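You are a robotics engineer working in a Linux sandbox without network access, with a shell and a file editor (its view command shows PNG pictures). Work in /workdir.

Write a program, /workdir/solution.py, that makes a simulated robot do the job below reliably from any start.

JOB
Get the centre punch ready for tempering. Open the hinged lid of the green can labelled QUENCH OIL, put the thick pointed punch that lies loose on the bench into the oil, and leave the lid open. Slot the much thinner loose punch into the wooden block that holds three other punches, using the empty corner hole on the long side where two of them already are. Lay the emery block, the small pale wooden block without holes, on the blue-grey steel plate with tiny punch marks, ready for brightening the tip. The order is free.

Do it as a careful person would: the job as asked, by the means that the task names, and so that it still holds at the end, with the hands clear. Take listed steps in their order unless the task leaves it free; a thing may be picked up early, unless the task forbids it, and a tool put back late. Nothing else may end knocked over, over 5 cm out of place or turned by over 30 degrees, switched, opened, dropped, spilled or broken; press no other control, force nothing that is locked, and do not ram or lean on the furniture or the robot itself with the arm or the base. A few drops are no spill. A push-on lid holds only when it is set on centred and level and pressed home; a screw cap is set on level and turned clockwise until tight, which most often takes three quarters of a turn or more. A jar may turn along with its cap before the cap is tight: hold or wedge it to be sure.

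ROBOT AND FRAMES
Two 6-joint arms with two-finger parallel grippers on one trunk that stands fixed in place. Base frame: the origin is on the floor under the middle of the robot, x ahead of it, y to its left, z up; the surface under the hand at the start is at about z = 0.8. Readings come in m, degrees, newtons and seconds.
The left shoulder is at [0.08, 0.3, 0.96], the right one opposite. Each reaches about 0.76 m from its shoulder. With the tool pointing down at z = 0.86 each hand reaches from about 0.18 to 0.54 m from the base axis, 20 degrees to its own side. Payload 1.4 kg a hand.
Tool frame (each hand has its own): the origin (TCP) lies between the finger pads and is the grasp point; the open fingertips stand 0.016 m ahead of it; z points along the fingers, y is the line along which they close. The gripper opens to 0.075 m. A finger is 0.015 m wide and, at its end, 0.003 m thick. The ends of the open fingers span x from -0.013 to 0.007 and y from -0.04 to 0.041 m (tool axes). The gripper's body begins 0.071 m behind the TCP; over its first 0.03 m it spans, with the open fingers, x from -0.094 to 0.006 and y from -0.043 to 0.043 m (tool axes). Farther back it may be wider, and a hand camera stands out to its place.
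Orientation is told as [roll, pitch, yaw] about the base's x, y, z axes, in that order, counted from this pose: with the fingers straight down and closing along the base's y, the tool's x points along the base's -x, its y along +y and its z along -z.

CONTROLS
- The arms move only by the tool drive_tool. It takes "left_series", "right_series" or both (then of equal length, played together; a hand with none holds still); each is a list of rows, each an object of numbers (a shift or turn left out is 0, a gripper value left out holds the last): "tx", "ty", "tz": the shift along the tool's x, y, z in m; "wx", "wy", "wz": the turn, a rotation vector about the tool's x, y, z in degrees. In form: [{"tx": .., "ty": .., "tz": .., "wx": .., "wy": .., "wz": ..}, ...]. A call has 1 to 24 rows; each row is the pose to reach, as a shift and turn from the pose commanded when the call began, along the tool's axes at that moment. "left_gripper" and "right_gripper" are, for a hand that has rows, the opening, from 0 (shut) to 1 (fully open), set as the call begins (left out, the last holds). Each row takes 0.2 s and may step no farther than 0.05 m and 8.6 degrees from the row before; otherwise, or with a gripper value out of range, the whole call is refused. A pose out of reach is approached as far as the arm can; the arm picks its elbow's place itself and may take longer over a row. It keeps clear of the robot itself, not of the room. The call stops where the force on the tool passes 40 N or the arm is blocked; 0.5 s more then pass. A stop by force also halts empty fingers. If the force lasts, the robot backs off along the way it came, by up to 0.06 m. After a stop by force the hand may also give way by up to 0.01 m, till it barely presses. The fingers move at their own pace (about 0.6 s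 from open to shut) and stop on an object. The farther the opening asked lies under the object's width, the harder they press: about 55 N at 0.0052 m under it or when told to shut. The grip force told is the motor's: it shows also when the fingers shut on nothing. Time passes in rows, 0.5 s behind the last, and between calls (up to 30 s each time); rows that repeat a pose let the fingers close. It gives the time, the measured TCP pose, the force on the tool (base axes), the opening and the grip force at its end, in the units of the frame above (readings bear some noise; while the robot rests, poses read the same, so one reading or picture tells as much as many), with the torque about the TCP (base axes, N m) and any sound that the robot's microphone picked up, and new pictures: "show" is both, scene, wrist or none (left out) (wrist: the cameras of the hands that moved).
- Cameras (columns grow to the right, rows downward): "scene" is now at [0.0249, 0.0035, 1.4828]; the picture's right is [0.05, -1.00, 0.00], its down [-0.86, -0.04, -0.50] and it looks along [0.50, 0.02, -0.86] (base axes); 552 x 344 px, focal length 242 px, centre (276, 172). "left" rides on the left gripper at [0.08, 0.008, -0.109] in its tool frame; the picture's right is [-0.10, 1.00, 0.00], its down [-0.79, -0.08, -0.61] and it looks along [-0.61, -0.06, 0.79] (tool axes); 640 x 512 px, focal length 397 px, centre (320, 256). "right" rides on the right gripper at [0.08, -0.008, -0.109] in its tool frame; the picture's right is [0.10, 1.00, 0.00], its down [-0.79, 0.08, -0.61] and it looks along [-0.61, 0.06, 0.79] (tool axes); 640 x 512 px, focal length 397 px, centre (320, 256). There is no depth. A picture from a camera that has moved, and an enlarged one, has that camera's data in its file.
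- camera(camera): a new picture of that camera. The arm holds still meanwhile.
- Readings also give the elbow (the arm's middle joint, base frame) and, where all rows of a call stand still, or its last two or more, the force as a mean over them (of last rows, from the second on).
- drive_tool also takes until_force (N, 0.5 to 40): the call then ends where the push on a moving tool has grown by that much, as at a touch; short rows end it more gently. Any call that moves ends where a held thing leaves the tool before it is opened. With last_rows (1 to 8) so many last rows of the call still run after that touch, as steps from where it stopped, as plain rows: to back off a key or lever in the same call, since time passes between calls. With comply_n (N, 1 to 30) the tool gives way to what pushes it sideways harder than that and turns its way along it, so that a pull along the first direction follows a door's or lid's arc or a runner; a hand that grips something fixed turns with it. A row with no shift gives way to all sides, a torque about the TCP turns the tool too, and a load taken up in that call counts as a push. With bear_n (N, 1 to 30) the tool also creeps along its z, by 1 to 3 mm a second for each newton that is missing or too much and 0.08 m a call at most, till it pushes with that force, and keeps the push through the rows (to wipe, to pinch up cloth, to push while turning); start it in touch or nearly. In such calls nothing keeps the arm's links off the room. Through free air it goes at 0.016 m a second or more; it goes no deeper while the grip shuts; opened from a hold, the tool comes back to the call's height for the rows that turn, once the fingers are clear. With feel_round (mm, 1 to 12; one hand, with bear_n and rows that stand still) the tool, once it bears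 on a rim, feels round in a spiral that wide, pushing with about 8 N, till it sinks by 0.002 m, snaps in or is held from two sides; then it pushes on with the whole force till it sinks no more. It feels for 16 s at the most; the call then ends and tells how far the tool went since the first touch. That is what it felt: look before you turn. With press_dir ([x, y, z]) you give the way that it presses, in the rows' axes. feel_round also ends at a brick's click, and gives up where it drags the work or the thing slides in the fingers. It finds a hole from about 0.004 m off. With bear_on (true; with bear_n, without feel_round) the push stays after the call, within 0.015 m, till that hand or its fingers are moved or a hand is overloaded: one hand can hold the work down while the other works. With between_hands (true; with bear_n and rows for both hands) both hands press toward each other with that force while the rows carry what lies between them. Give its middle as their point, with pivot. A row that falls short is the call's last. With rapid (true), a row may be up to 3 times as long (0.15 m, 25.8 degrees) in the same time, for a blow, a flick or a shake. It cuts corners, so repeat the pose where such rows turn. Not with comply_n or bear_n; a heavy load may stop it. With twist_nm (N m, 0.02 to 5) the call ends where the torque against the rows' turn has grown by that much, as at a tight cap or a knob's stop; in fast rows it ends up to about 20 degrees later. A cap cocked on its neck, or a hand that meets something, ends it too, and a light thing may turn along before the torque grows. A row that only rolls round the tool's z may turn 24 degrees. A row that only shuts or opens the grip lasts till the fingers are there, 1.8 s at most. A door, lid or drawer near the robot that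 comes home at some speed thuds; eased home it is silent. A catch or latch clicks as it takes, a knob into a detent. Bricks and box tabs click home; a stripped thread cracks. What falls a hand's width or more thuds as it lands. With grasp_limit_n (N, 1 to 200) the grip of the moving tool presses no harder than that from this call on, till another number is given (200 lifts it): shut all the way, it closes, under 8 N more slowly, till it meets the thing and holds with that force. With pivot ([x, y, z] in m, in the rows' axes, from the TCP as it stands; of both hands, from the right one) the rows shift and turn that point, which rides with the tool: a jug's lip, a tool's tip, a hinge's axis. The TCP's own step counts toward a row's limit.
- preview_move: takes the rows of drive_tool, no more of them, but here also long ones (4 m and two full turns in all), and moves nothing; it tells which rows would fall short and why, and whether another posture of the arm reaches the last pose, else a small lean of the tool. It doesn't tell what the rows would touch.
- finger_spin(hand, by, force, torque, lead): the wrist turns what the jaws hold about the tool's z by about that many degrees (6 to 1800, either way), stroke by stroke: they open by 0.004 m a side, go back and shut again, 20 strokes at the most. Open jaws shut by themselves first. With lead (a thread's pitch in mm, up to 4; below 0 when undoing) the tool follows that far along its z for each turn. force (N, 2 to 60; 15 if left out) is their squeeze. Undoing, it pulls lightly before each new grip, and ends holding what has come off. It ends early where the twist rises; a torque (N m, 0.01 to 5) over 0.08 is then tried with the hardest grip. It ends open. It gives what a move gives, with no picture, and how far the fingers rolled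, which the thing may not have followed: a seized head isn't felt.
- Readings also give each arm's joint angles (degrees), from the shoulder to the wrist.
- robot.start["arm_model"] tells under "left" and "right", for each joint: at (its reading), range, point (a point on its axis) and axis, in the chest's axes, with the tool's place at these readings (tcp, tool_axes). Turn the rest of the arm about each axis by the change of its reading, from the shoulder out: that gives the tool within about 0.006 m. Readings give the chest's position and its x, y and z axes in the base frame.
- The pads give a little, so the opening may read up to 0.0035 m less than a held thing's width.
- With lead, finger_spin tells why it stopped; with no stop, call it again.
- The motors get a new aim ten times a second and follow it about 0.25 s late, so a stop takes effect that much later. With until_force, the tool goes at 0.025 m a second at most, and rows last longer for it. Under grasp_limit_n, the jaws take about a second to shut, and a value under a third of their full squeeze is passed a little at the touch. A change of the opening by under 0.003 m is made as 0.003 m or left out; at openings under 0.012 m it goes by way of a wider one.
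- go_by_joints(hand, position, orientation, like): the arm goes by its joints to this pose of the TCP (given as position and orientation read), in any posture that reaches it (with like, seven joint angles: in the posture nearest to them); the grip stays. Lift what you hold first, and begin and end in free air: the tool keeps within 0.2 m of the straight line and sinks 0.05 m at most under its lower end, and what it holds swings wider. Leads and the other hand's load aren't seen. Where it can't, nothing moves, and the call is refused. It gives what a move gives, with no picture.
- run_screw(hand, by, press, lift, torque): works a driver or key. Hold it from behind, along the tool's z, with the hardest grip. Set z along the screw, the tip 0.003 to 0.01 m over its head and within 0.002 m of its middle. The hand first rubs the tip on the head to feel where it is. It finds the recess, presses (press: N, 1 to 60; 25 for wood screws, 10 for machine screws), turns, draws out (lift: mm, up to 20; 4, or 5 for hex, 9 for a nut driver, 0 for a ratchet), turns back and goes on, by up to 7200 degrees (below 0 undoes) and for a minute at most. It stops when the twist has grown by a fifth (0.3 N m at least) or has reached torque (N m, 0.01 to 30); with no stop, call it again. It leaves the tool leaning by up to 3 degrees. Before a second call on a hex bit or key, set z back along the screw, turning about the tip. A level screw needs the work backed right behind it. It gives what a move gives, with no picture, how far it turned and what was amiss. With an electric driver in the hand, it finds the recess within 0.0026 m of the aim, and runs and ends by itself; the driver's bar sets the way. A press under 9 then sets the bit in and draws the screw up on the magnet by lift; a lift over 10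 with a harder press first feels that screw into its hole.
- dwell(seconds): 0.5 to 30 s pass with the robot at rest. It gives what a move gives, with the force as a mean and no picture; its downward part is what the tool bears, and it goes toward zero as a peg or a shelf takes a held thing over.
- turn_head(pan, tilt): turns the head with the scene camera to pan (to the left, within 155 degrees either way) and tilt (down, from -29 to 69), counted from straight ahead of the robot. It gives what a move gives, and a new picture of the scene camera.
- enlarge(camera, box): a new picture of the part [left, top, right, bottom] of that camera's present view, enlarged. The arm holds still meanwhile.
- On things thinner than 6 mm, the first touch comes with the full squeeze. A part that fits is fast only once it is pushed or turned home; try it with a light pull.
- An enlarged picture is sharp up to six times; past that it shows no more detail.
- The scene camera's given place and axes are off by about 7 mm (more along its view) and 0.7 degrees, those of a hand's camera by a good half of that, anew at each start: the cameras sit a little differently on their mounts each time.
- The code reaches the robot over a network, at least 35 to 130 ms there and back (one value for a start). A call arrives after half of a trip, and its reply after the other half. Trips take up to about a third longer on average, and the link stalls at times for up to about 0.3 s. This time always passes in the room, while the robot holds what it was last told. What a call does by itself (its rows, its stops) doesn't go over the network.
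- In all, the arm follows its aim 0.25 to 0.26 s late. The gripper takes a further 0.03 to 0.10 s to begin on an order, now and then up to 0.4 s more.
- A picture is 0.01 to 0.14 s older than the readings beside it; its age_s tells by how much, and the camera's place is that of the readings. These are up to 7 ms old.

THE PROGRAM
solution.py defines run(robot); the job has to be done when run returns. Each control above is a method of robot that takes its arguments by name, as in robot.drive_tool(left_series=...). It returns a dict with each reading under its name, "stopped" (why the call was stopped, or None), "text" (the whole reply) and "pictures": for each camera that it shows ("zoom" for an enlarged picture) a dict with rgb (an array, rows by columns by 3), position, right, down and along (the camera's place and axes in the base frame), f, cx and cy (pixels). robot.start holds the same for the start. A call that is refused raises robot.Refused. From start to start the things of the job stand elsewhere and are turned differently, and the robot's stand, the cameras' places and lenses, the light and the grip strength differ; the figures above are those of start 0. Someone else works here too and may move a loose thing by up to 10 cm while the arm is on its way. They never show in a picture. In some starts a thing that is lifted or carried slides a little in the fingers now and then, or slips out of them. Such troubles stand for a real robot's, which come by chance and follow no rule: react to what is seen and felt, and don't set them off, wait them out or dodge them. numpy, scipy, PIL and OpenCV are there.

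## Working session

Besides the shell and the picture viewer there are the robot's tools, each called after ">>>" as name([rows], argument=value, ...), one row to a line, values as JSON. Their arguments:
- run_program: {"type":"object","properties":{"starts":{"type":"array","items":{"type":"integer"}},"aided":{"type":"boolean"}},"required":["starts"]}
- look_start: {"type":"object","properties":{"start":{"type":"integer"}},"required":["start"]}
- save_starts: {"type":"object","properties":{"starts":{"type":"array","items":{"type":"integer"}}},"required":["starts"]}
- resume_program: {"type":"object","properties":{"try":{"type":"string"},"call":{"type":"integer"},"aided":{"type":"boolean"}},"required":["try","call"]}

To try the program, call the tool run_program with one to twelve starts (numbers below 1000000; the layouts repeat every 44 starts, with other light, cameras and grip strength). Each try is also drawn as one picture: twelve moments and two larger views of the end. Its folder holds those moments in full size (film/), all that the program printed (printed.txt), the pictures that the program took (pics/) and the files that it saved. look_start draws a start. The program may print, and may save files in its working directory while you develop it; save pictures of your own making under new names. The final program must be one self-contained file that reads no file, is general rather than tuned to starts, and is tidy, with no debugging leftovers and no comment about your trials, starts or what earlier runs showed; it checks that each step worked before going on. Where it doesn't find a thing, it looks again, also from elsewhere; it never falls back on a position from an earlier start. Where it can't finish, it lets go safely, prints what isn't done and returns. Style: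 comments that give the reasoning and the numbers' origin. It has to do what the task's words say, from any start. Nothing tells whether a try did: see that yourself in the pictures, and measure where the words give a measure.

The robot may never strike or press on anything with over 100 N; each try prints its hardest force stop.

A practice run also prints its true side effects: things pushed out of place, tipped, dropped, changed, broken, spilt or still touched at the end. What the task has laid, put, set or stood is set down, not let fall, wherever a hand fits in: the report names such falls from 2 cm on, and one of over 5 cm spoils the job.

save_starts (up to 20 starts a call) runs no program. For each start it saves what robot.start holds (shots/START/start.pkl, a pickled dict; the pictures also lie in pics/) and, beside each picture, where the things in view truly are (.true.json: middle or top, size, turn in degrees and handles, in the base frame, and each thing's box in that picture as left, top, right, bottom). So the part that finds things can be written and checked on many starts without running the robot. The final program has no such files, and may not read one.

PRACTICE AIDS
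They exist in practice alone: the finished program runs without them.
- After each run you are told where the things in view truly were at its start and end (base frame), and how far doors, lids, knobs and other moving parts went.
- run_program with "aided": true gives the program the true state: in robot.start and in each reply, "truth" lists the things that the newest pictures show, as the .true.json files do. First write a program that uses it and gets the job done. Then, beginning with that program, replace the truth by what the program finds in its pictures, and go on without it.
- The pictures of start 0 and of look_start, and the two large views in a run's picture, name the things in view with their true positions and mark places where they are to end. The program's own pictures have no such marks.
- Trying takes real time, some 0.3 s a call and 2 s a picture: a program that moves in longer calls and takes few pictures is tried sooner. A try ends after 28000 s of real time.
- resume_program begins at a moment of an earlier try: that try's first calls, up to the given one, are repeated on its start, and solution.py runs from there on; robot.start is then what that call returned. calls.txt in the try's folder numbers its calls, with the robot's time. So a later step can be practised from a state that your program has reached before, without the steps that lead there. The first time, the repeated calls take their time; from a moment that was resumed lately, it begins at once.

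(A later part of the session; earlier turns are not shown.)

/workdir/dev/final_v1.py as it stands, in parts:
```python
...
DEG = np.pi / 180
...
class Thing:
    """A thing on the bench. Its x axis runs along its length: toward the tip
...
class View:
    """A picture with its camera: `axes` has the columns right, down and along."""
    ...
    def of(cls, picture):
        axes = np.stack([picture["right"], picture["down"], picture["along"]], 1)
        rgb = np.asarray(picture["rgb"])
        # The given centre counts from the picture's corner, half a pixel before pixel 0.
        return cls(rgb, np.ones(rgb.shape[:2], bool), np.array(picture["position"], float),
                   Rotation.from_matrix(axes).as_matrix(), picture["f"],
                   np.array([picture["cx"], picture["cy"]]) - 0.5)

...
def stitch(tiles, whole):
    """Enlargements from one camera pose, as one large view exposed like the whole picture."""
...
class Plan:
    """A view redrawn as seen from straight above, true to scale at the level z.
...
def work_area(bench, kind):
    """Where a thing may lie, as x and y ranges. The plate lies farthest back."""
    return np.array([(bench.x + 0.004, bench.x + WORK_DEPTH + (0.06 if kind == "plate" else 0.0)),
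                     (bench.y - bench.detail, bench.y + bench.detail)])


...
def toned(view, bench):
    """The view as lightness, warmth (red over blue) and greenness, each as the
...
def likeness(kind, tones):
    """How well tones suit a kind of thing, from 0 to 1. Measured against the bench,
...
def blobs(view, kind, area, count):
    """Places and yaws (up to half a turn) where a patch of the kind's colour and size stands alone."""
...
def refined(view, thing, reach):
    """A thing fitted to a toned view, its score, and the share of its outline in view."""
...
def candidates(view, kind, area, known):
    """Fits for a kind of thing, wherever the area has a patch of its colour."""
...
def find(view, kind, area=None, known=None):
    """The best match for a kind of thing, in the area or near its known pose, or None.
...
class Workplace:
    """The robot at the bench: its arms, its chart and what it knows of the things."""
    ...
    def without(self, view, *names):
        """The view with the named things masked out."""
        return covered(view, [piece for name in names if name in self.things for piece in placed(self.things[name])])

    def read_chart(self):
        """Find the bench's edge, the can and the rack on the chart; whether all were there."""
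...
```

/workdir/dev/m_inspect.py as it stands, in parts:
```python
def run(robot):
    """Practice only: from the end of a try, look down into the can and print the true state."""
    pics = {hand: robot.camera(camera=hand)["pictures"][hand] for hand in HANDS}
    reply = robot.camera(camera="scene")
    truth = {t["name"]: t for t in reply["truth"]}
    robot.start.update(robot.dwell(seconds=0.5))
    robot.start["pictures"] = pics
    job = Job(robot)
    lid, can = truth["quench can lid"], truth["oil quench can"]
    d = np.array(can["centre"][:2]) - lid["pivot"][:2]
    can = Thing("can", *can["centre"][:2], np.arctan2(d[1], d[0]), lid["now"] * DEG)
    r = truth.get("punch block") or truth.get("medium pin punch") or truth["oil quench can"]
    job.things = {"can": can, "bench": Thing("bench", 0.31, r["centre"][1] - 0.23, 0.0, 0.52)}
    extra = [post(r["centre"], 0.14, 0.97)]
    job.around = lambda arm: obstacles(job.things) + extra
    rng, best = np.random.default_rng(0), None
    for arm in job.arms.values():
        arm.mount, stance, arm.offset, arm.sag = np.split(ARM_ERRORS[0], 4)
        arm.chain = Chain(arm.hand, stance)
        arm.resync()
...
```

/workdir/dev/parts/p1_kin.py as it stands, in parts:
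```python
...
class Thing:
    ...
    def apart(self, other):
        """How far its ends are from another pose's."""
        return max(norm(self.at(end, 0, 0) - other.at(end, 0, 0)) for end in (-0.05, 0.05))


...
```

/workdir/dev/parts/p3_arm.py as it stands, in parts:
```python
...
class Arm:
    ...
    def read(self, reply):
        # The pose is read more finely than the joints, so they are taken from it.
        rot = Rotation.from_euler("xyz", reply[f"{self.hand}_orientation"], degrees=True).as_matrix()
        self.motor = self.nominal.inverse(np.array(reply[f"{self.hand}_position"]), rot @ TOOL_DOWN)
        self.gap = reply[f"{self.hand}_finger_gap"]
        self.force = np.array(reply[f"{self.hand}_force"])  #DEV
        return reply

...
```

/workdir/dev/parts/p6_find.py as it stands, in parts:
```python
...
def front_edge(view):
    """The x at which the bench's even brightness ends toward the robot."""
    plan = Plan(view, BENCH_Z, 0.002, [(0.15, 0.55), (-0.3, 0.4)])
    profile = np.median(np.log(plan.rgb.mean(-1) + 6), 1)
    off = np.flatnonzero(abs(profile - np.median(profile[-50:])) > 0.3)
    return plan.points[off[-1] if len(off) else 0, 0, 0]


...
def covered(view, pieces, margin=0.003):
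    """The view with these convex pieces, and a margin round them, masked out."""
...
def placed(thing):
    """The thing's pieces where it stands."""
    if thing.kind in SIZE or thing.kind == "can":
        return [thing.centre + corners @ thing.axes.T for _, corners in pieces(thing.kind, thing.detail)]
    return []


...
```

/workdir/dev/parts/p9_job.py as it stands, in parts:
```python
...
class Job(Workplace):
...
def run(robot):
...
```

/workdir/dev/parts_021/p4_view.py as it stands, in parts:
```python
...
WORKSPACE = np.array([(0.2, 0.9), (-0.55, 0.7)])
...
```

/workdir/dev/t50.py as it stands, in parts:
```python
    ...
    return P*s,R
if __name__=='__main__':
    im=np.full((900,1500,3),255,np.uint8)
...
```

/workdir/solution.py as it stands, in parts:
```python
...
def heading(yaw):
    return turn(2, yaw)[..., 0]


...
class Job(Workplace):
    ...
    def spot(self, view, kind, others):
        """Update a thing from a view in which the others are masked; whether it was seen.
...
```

View /tmp/m72.png

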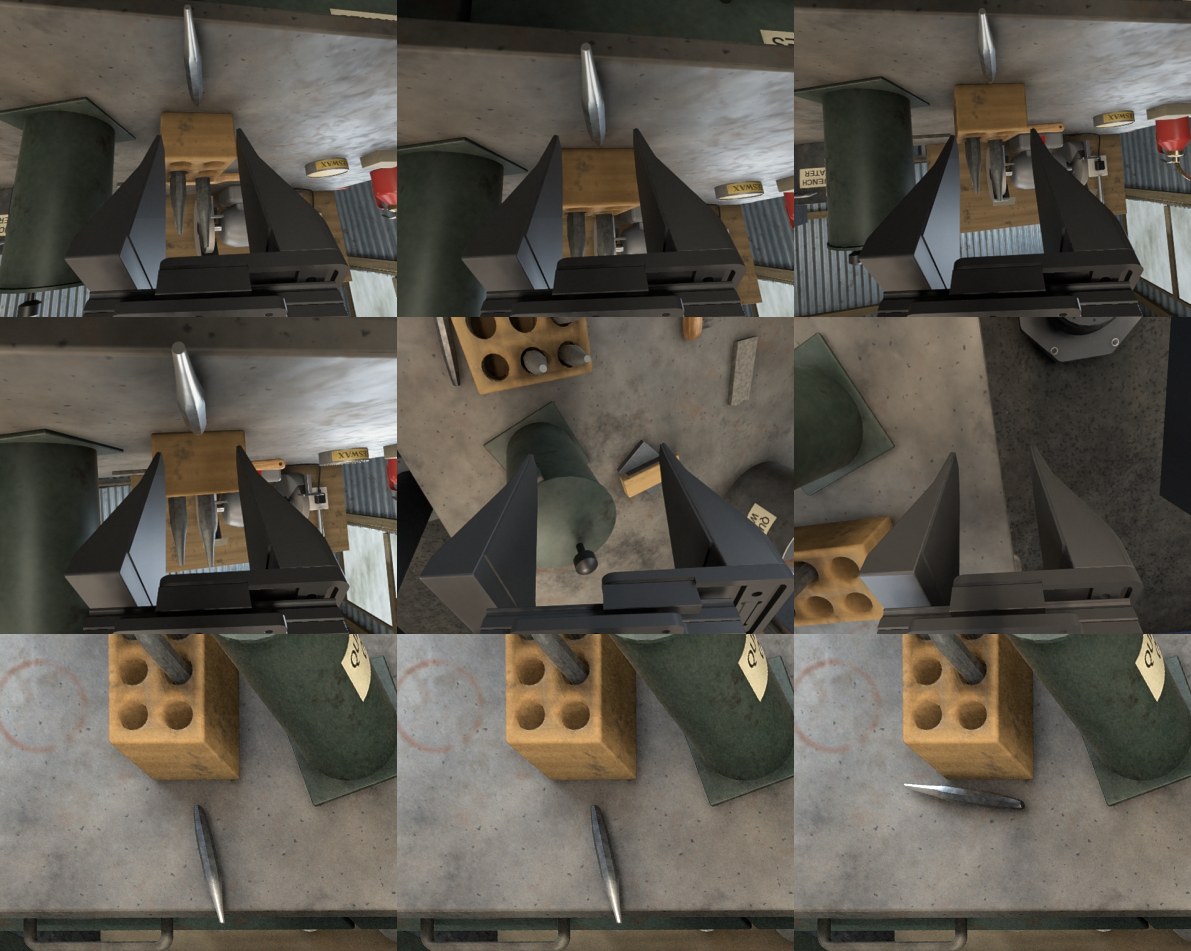

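```bash
cd /workdir/runs/036_start72; cat > /workdir/dev/replay.py <<'EOF'
"""Offline helpers: the head's stitched views of a try."""
import cv2,sys,glob,json,numpy as np
sys.path.insert(0,'/workdir/dev')
def pic(z):
    d=json.load(open(z[:-4]+'.json')); d['rgb']=np.ascontiguousarray(cv2.imread(z)[:,:,::-1]); return d
def head_views(S,run):
    zs=sorted(glob.glob(run+'/pics/*_zoom.png'))
    groups=[];last=-9
    for z in zs:
        n=int(z.split('/')[-1][:3])
        if n!=last+1: groups.append([])
        groups[-1].append(z);last=n
    head=S.View.of(pic(sorted(glob.glob(run+'/pics/*_scene.png'))[-1]))
    return head,[S.stitch([pic(z) for z in g],head) for g in groups]
EOF
python3 - <<'EOF'
import sys,types
sys.path.insert(0,'/workdir/dev')
import final_v1 as S
from final_v1 import *
from replay import *
head,views=head_views(S,'.')
w=Workplace.__new__(Job); w.chart=views[0]; w.head_error=np.zeros(6); w.read_chart()
print(w.things)
for k in (2,4,5):
    v=toned(views[k],w.things['bench'])
    v=w.without(v,'can','rack')
    area=work_area(w.things['bench'],'thin')
    print(k,'blobs',[(np.round(s[:2],3).tolist(),round(y/DEG)) for s,y in blobs(v,'thin',area,6)])
    for t,s,sh in candidates(v,'thin',area,None): print('   ',round(t.x,3),round(t.y,3),round(t.yaw/DEG),round(s,2),round(sh,2))
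    for r in (0.004,0.009,0.02):
        t,s,sh=refined(v,Thing('thin',0.444,0.482,81*DEG),r); print('  known',round(t.x,3),round(t.y,3),round(t.yaw/DEG),round(s,2),round(sh,2))
v=toned(views[4],w.things['bench'])
p=Plan(w.without(v,'can','rack'),0.807,0.001,[(0.30,0.55),(0.33,0.63)])
ims=[np.clip(128+p.rgb[::-1,::-1,i]*g,0,255)*p.valid[::-1,::-1] for i,g in ((0,100),(1,300),(2,800))]+[255*likeness('thin',p.rgb)[::-1,::-1]]
cv2.imwrite('/tmp/t72.png',np.hstack(ims).astype(np.uint8))
EOF
```

```text
{'bench': Thing(kind='bench', x=np.float64(0.3240000000000002), y=np.float64(0.22342991530170178), yaw=0.0, detail=0.52, lift=0.0), 'can': Thing(kind='can', x=np.float64(0.5026021631695776), y=np.float64(0.2992711575170818), yaw=np.float64(-1.2134582769564242), detail=0.0, lift=0.0), 'rack': Thing(kind='rack', x=np.float64(0.4928802439965302), y=np.float64(0.4534299153017018), yaw=np.float64(0.0), detail=-1, lift=0.0)}
2 blobs [([0.432, 0.141], 130), ([0.652, 0.245], 30), ([0.728, 0.197], 30), ([0.462, 0.105], 130), ([0.372, 0.441], 10), ([0.398, 0.173], 140)]
    0.426 0.148 135 0.76 1.0
    0.426 0.148 -43 0.57 1.0
    0.676 0.246 11 0.59 1.0
    0.641 0.236 -134 0.5 1.0
    0.717 0.191 39 0.55 1.0
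    0.704 0.181 -141 0.44 1.0
  known 0.446 0.479 82 0.08 0.0
  known 0.445 0.479 87 0.25 0.08
  known 0.426 0.486 58 0.33 0.42
4 blobs [([0.432, 0.141], 130), ([0.652, 0.245], 30), ([0.728, 0.197], 30), ([0.464, 0.105], 130), ([0.398, 0.173], 140), ([0.762, 0.653], 90)]
    0.428 0.141 135 0.69 1.0
    0.428 0.146 -43 0.59 1.0
    0.665 0.26 40 0.58 1.0
    0.649 0.244 -136 0.48 1.0
    0.721 0.194 42 0.54 1.0
    0.706 0.198 -168 0.58 1.0
  known 0.44 0.483 86 0.5 0.15
  known 0.447 0.476 91 0.69 0.07
  known 0.432 0.475 78 0.52 0.23
5 blobs [([0.432, 0.141], 130), ([0.652, 0.245], 30), ([0.724, 0.195], 30), ([0.398, 0.173], 140), ([0.462, 0.105], 130), ([0.762, 0.653], 90)]
    0.42 0.152 136 0.68 1.0
    0.426 0.148 -44 0.58 1.0
    0.667 0.261 44 0.59 1.0
    0.649 0.243 -136 0.48 1.0
    0.718 0.192 40 0.54 1.0
    0.721 0.201 -170 0.61 1.0
  known 0.438 0.48 84 0.51 0.14
  known 0.447 0.475 92 0.69 0.07
  known 0.43 0.47 82 0.52 0.27
```

View /tmp/t72.png

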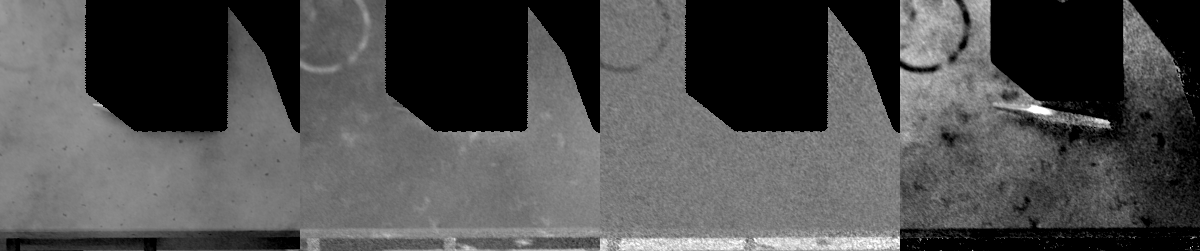

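```bash
cd /workdir; cat > dev/t60.py <<'EOF'
"""The rack and the can on every stored chart, against the truth."""
import sys,glob,json,os,pickle,importlib
sys.path.insert(0,'/workdir/dev')
from multiprocessing import Pool
S=importlib.import_module(sys.argv[1])
from replay import *
np.set_printoptions(suppress=True,linewidth=200)
def truth(start):
    out={}
    for f in glob.glob(f'/workdir/shots/{start%44}/pics/*.true.json'):
        for t in json.load(open(f)): out[t['name']]=t
    return out
def one(run):
    start=int(run.split('start')[1]); T=truth(start)
    head,views=head_views(S,run)
    w=S.Job.__new__(S.Job); w.chart=views[0]; w.head_error=np.zeros(6)
    if not w.read_chart(): return run+' NONE'
    can,rack=w.things['can'],w.things['rack']
    e=np.array([can.x,can.y])-T['oil quench can']['centre'][:2]
    r=np.array([rack.x,rack.y])-T['punch block']['centre'][:2] if 'punch block' in T else np.full(2,np.nan)
    b=S.Thing("bench", S.front_edge(w.chart), S.WORKSPACE[1].mean(), 0.0, np.ptp(S.WORKSPACE[1]) / 2)
    v=S.covered(S.toned(w.chart,b),S.placed(can))
    sc=S.refined(v,rack,0.004)[1]
    alt=[S.refined(v,S.replace(rack,x=rack.x+dx,y=rack.y+dy),0.012) for dx,dy in ((0.042,0),(-0.042,0),(0.021,0),(-0.021,0),(0,0.042),(0,-0.042))]
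    far=[(s,t) for t,s,_ in alt if t.apart(rack)>0.01]
    s2,t2=max(far,key=lambda a:a[0])
    return f"{run[-12:]} rack-can err {np.round((r-e)*1000)} yaw {rack.yaw/S.DEG:.0f} side {rack.detail} score {sc:.2f} next {s2:.2f} at {np.round(1000*np.array([t2.x-rack.x,t2.y-rack.y]))}"
if __name__=='__main__':
    runs=[r for r in sorted(glob.glob('/workdir/runs/0[23]*_start*')) if len(glob.glob(r+'/pics/*_zoom.png'))>20 and r.split('/')[-1][:3] in ('020','021','022','023','024','025','035','036')]
    seen={}
    for r in runs: seen[r.split('start')[1]]=r
    with Pool(os.cpu_count()) as p: res=p.map(one,list(seen.values()))
    open('/tmp/t60.txt','w').write('\n'.join(res)+'\n')
EOF
nproc; time python3 dev/t60.py final_v1; wc -l /tmp/t60.txt; python3 - <<'EOF'
import re,numpy as np
L=open('/tmp/t60.txt').read().split('\n')[:-1]
sc=np.array([[float(x) for x in re.search(r'score ([\d.]+) next ([\d.]+)',l).groups()] for l in L if 'NONE' not in l])
print('score pct',np.percentile(sc[:,0],[0,5,50,100]),'next',np.percentile(sc[:,1],[0,50,95,100]))
for l in L:
    if 'NONE' in l: print(l); continue
    e=np.array([float(x) for x in re.search(r'err \[(.*?)\]',l).group(1).split()]); s=[float(x) for x in re.search(r'score ([\d.]+) next ([\d.]+)',l).groups()]
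    if abs(e).max()>5 or s[0]-s[1]<0.15: print(l)
EOF
```

```text
2multiprocessing.pool.RemoteTraceback: 
"""
Traceback (most recent call last):
  File "/workdir/dev/t60.py", line 14, in one
    start=int(run.split('start')[1]); T=truth(start)
                                        ~~~~~^^^^^^^
  File "/workdir/dev/t60.py", line 11, in truth
    for t in json.load(open(f)): out[t['name']]=t
                                     ~^^^^^^^^
TypeError: string indices must be integers, not 'str'
"""

The above exception was the direct cause of the following exception:

Traceback (most recent call last):
  File "/workdir/dev/t60.py", line 32, in <module>
    with Pool(os.cpu_count()) as p: res=p.map(one,list(seen.values()))
                                        ~~~~~^^^^^^^^^^^^^^^^^^^^^^^^^
TypeError: string indices must be integers, not 'str'

real	0m0.715s
user	0m0.686s
sys	0m0.084s
wc: /tmp/t60.txt: No such file or directory
Traceback (most recent call last):
  File "<stdin>", line 2, in <module>
FileNotFoundError: [Errno 2] No such file or directory: '/tmp/t60.txt'
```

```bash
cd /workdir; sed -i "s/for t in json.load(open(f)): out/for t in json.load(open(f))['things']: out/" dev/t60.py; cat > dev/t60s.py <<'EOF'
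import re,numpy as np
L=open('/tmp/t60.txt').read().split('\n')[:-1]
sc=np.array([[float(x) for x in re.search(r'score ([\d.]+) next ([\d.]+)',l).groups()] for l in L if 'NONE' not in l])
print(len(L),'score pct',np.percentile(sc[:,0],[0,5,50,100]),'next',np.percentile(sc[:,1],[0,50,95,100]))
for l in L:
    if 'NONE' in l: print(l); continue
    e=np.array([float(x) for x in re.search(r'err \[(.*?)\]',l).group(1).split()]); s=[float(x) for x in re.search(r'score ([\d.]+) next ([\d.]+)',l).groups()]
    if abs(e).max()>5 or s[0]-s[1]<0.12: print(l)
EOF
time python3 dev/t60.py final_v1 2>&1 | tail -3; python3 dev/t60s.py
```

```text
66 score pct [0.72 0.92 0.94 0.98] next [0.66 0.72 0.75 0.95]
/workdir/runs/021_start28 NONE
/022_start38 rack-can err [-2. -9.] yaw -1 side -1 score 0.93 next 0.73 at [15.  0.]
/025_start51 rack-can err [-3.  6.] yaw 0 side -1 score 0.93 next 0.71 at [12.  0.]
/036_start72 rack-can err [-29.  -3.] yaw 0 side -1 score 0.72 next 0.95 at [27.  0.]
real	4m52.398s
user	9m8.422s
sys	0m6.729s
```

```bash
cd /workdir; sort -t' ' -k1 /tmp/t60.txt | grep -o "score 0\.[0-9]*" | sort | uniq -c | tr '\n' ' '; echo; cat runs/021_start28/printed.txt | head -8 | cut -c1-200; ls runs/021_start28/pics | grep scene.png; python3 - <<'EOF'
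import sys,types
sys.path.insert(0,'/workdir/dev')
import final_v1 as S
from final_v1 import *
from replay import *
ims=[]
for run in ('runs/036_start72','runs/021_start28','runs/035_start58'):
    zs=sorted(glob.glob(run+'/pics/*_zoom.png'))
    head,views=head_views(S,run)
    chart=views[0]
    b=Thing("bench", front_edge(chart), WORKSPACE[1].mean(), 0.0, np.ptp(WORKSPACE[1]) / 2)
    v=toned(chart,b); can=find(v,'can',work_area(b,'can')); print(run,b.x,can)
    if not can: continue
    v=covered(v,placed(can)); area=work_area(b,'rack')
    print('  blobs',[(np.round(s[:2],3).tolist(),round(y/DEG)) for s,y in blobs(v,'rack',area,3)])
    A=[(0.38,0.68),(0.33,0.68)]
    ps=[Plan(v,z,0.001,A) for z in (0.806,0.86)]
    like=np.min([np.where(p.valid,likeness('rack',p.rgb),0.25) for p in ps],0)
    ims.append((255*like[::-1,::-1]).astype(np.uint8))
cv2.imwrite('/tmp/t72.png',np.hstack(ims))
EOF
```

```text
      1 score 0.72       2 score 0.91       4 score 0.92      13 score 0.93      19 score 0.94      13 score 0.95       7 score 0.96       4 score 0.97       2 score 0.98 
The job is done.
000_scene.png
011_scene.png
024_scene.png
140_scene.png
142_scene.png
176_scene.png
179_scene.png
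211_scene.png
242_scene.png
244_scene.png
runs/036_start72 0.3240000000000002 Thing(kind='can', x=np.float64(0.5026021631695776), y=np.float64(0.2992711575170818), yaw=np.float64(-1.2134582769564242), detail=0.0, lift=0.0)
  blobs [([0.487, 0.452], 0), ([0.523, 0.509], 40), ([0.553, 0.449], 170)]
runs/021_start28 0.3240000000000002 Thing(kind='can', x=np.float64(0.5086780324281598), y=np.float64(0.30694749710733715), yaw=np.float64(-1.2256175342138624), detail=0.0, lift=0.0)
  blobs [([0.502, 0.467], 0), ([0.436, 0.464], 0), ([0.538, 0.524], 40)]
runs/035_start58 0.3260000000000002 Thing(kind='can', x=np.float64(0.5660726075584981), y=np.float64(0.2677973532417961), yaw=np.float64(0.3602501111700916), detail=0.0, lift=0.0)
  blobs [([0.525, 0.551], 0), ([0.459, 0.554], 0), ([0.495, 0.611], 110)]
```

View /tmp/t72.png

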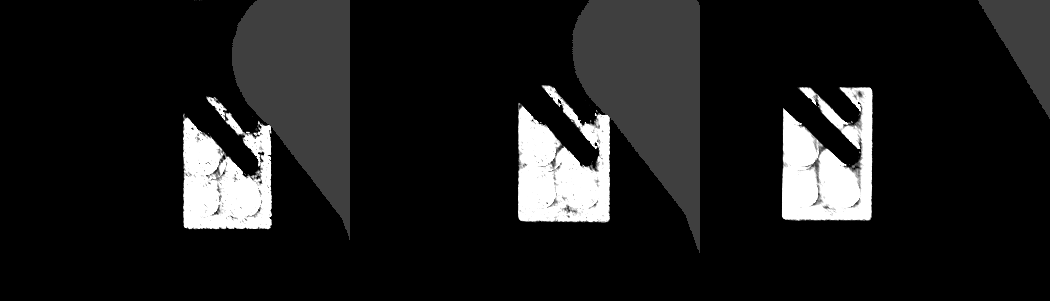

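```bash
cd /workdir/dev; cat ed.py; cat final.sh; python3 - <<'EOF'
import glob
def sub(a,b):
    hits=[f for f in glob.glob('/workdir/dev/parts/p*') if a in open(f).read()]
    assert len(hits)==1,(hits,a)
    s=open(hits[0]).read(); assert s.count(a)==1
    open(hits[0],'w').write(s.replace(a,b))
sub('''        elif kind == "rack":
            guesses = [Thing(kind, *spot[:2], yaw + a, side) for a in (0, np.pi) for side in (1, -1)]
''','''        elif kind == "rack":    # where the can or the punches hide an end, the patch's middle is not the rack's
            guesses = [Thing(kind, *(spot + shift * heading(yaw))[:2], yaw + a, side)
                       for shift in (0, -0.025, 0.025) for a in (0, np.pi) for side in (1, -1)]
''')
sub('''# these marks. A vacated spot of bench scores 0.2 to 0.4.
LEAST_SCORE = {"can": 0.62, "rack": 0.68,''','''# these marks. The rack scores over 0.9, but up to 0.76 when its holes are matched one
# place off. A vacated spot of bench scores 0.2 to 0.4.
LEAST_SCORE = {"can": 0.62, "rack": 0.82,''')
EOF
./final.sh; cp ../solution.py cand.py; diff final_v1.py cand.py
cat > t61.py <<'EOF'
"""Everything on every stored try's first overview, against the truth."""
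import sys,glob,json,os,importlib
sys.path.insert(0,'/workdir/dev')
from multiprocessing import Pool
S=importlib.import_module(sys.argv[1])
from replay import *
from t60 import truth
N={'rack':'punch block','plate':'scribed steel plate','emery':'emery block','thick':'stout centre punch','thin':'medium pin punch'}
def one(run):
    T=truth(int(run.split('start')[1]))
    head,views=head_views(S,run)
    w=S.Job.__new__(S.Job); w.chart=views[0]; w.head_error=np.zeros(6)
    if not w.read_chart(): return [run[-12:]+' NONE']
    can=w.things['can']; e=np.array([can.x,can.y])-T['oil quench can']['centre'][:2]
    v=S.toned(views[1],w.things['bench']); out=[]
    for k,o in (('rack',None),('emery',["can","rack"]),('plate',["can","rack","emery"]),('thick',["can","rack","plate"]),('thin',["can","rack","plate","thick"])):
        if o and not w.spot(v,k,o): out.append(f'{run[-12:]} {k} unseen'); continue
        if N[k] not in T: continue
        t=w.things[k]; r=np.array([t.x,t.y])-T[N[k]]['centre'][:2]-e
        dy=(t.yaw/S.DEG-T[N[k]]['yaw']+90)%180-90 if k!='rack' else t.yaw/S.DEG
        if abs(r).max()>0.009 or abs(dy)>5: out.append(f'{run[-12:]} {k} err {np.round(r*1000)} yaw {dy:.0f}')
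    return out
if __name__=='__main__':
    runs=[r for r in sorted(glob.glob('/workdir/runs/0[2-9]*_start*')) if len(glob.glob(r+'/pics/*_zoom.png'))>20 and len(glob.glob(r+'/pics/*_scene.png'))==2]
    seen={r.split('start')[1]:r for r in runs}
    with Pool(2) as p: res=p.map(one,list(seen.values()))
    print(len(res),'runs'); print('\n'.join(sum(res,[])))
EOF
OMP_NUM_THREADS=1 OPENBLAS_NUM_THREADS=1 timeout 570 python3 t61.py cand
```

```text
def sub(path, old, new, n=1):
    path='/workdir/dev/parts/'+path; s=open(path).read(); assert s.count(old)==n, (path, old, s.count(old)); open(path,'w').write(s.replace(old,new))
def cut(path, a, b, new):
    path='/workdir/dev/parts/'+path; s=open(path).read(); assert s.count(a)==1,(a,s.count(a)); i=s.index(a); j=s.index(b,i) if b else len(s); open(path,'w').write(s[:i]+new+s[j:])
#!/bin/sh
cd /workdir/dev; cat parts/p*.py | grep -v '#DEV' > ../solution.py; python3 -m py_compile ../solution.py && rm -rf ../__pycache__
1093,1094c1093,1095
<         elif kind == "rack":
<             guesses = [Thing(kind, *spot[:2], yaw + a, side) for a in (0, np.pi) for side in (1, -1)]
---
>         elif kind == "rack":    # where the can or the punches hide an end, the patch's middle is not the rack's
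>             guesses = [Thing(kind, *(spot + shift * heading(yaw))[:2], yaw + a, side)
>                        for shift in (0, -0.025, 0.025) for a in (0, np.pi) for side in (1, -1)]
1103,1104c1104,1106
< # these marks. A vacated spot of bench scores 0.2 to 0.4.
< LEAST_SCORE = {"can": 0.62, "rack": 0.68, "emery": 0.75, "plate": 0.55, "thick": 0.6, "thin": 0.6}
---
> # these marks. The rack scores over 0.9, but up to 0.76 when its holes are matched one
> # place off. A vacated spot of bench scores 0.2 to 0.4.
> LEAST_SCORE = {"can": 0.62, "rack": 0.82, "emery": 0.75, "plate": 0.55, "thick": 0.6, "thin": 0.6}
34 runs
/025_start51 thick err [-10.  -1.] yaw -0
/036_start71 emery err [  3. -12.] yaw -1
/036_start71 plate err [11. -5.] yaw -1
```

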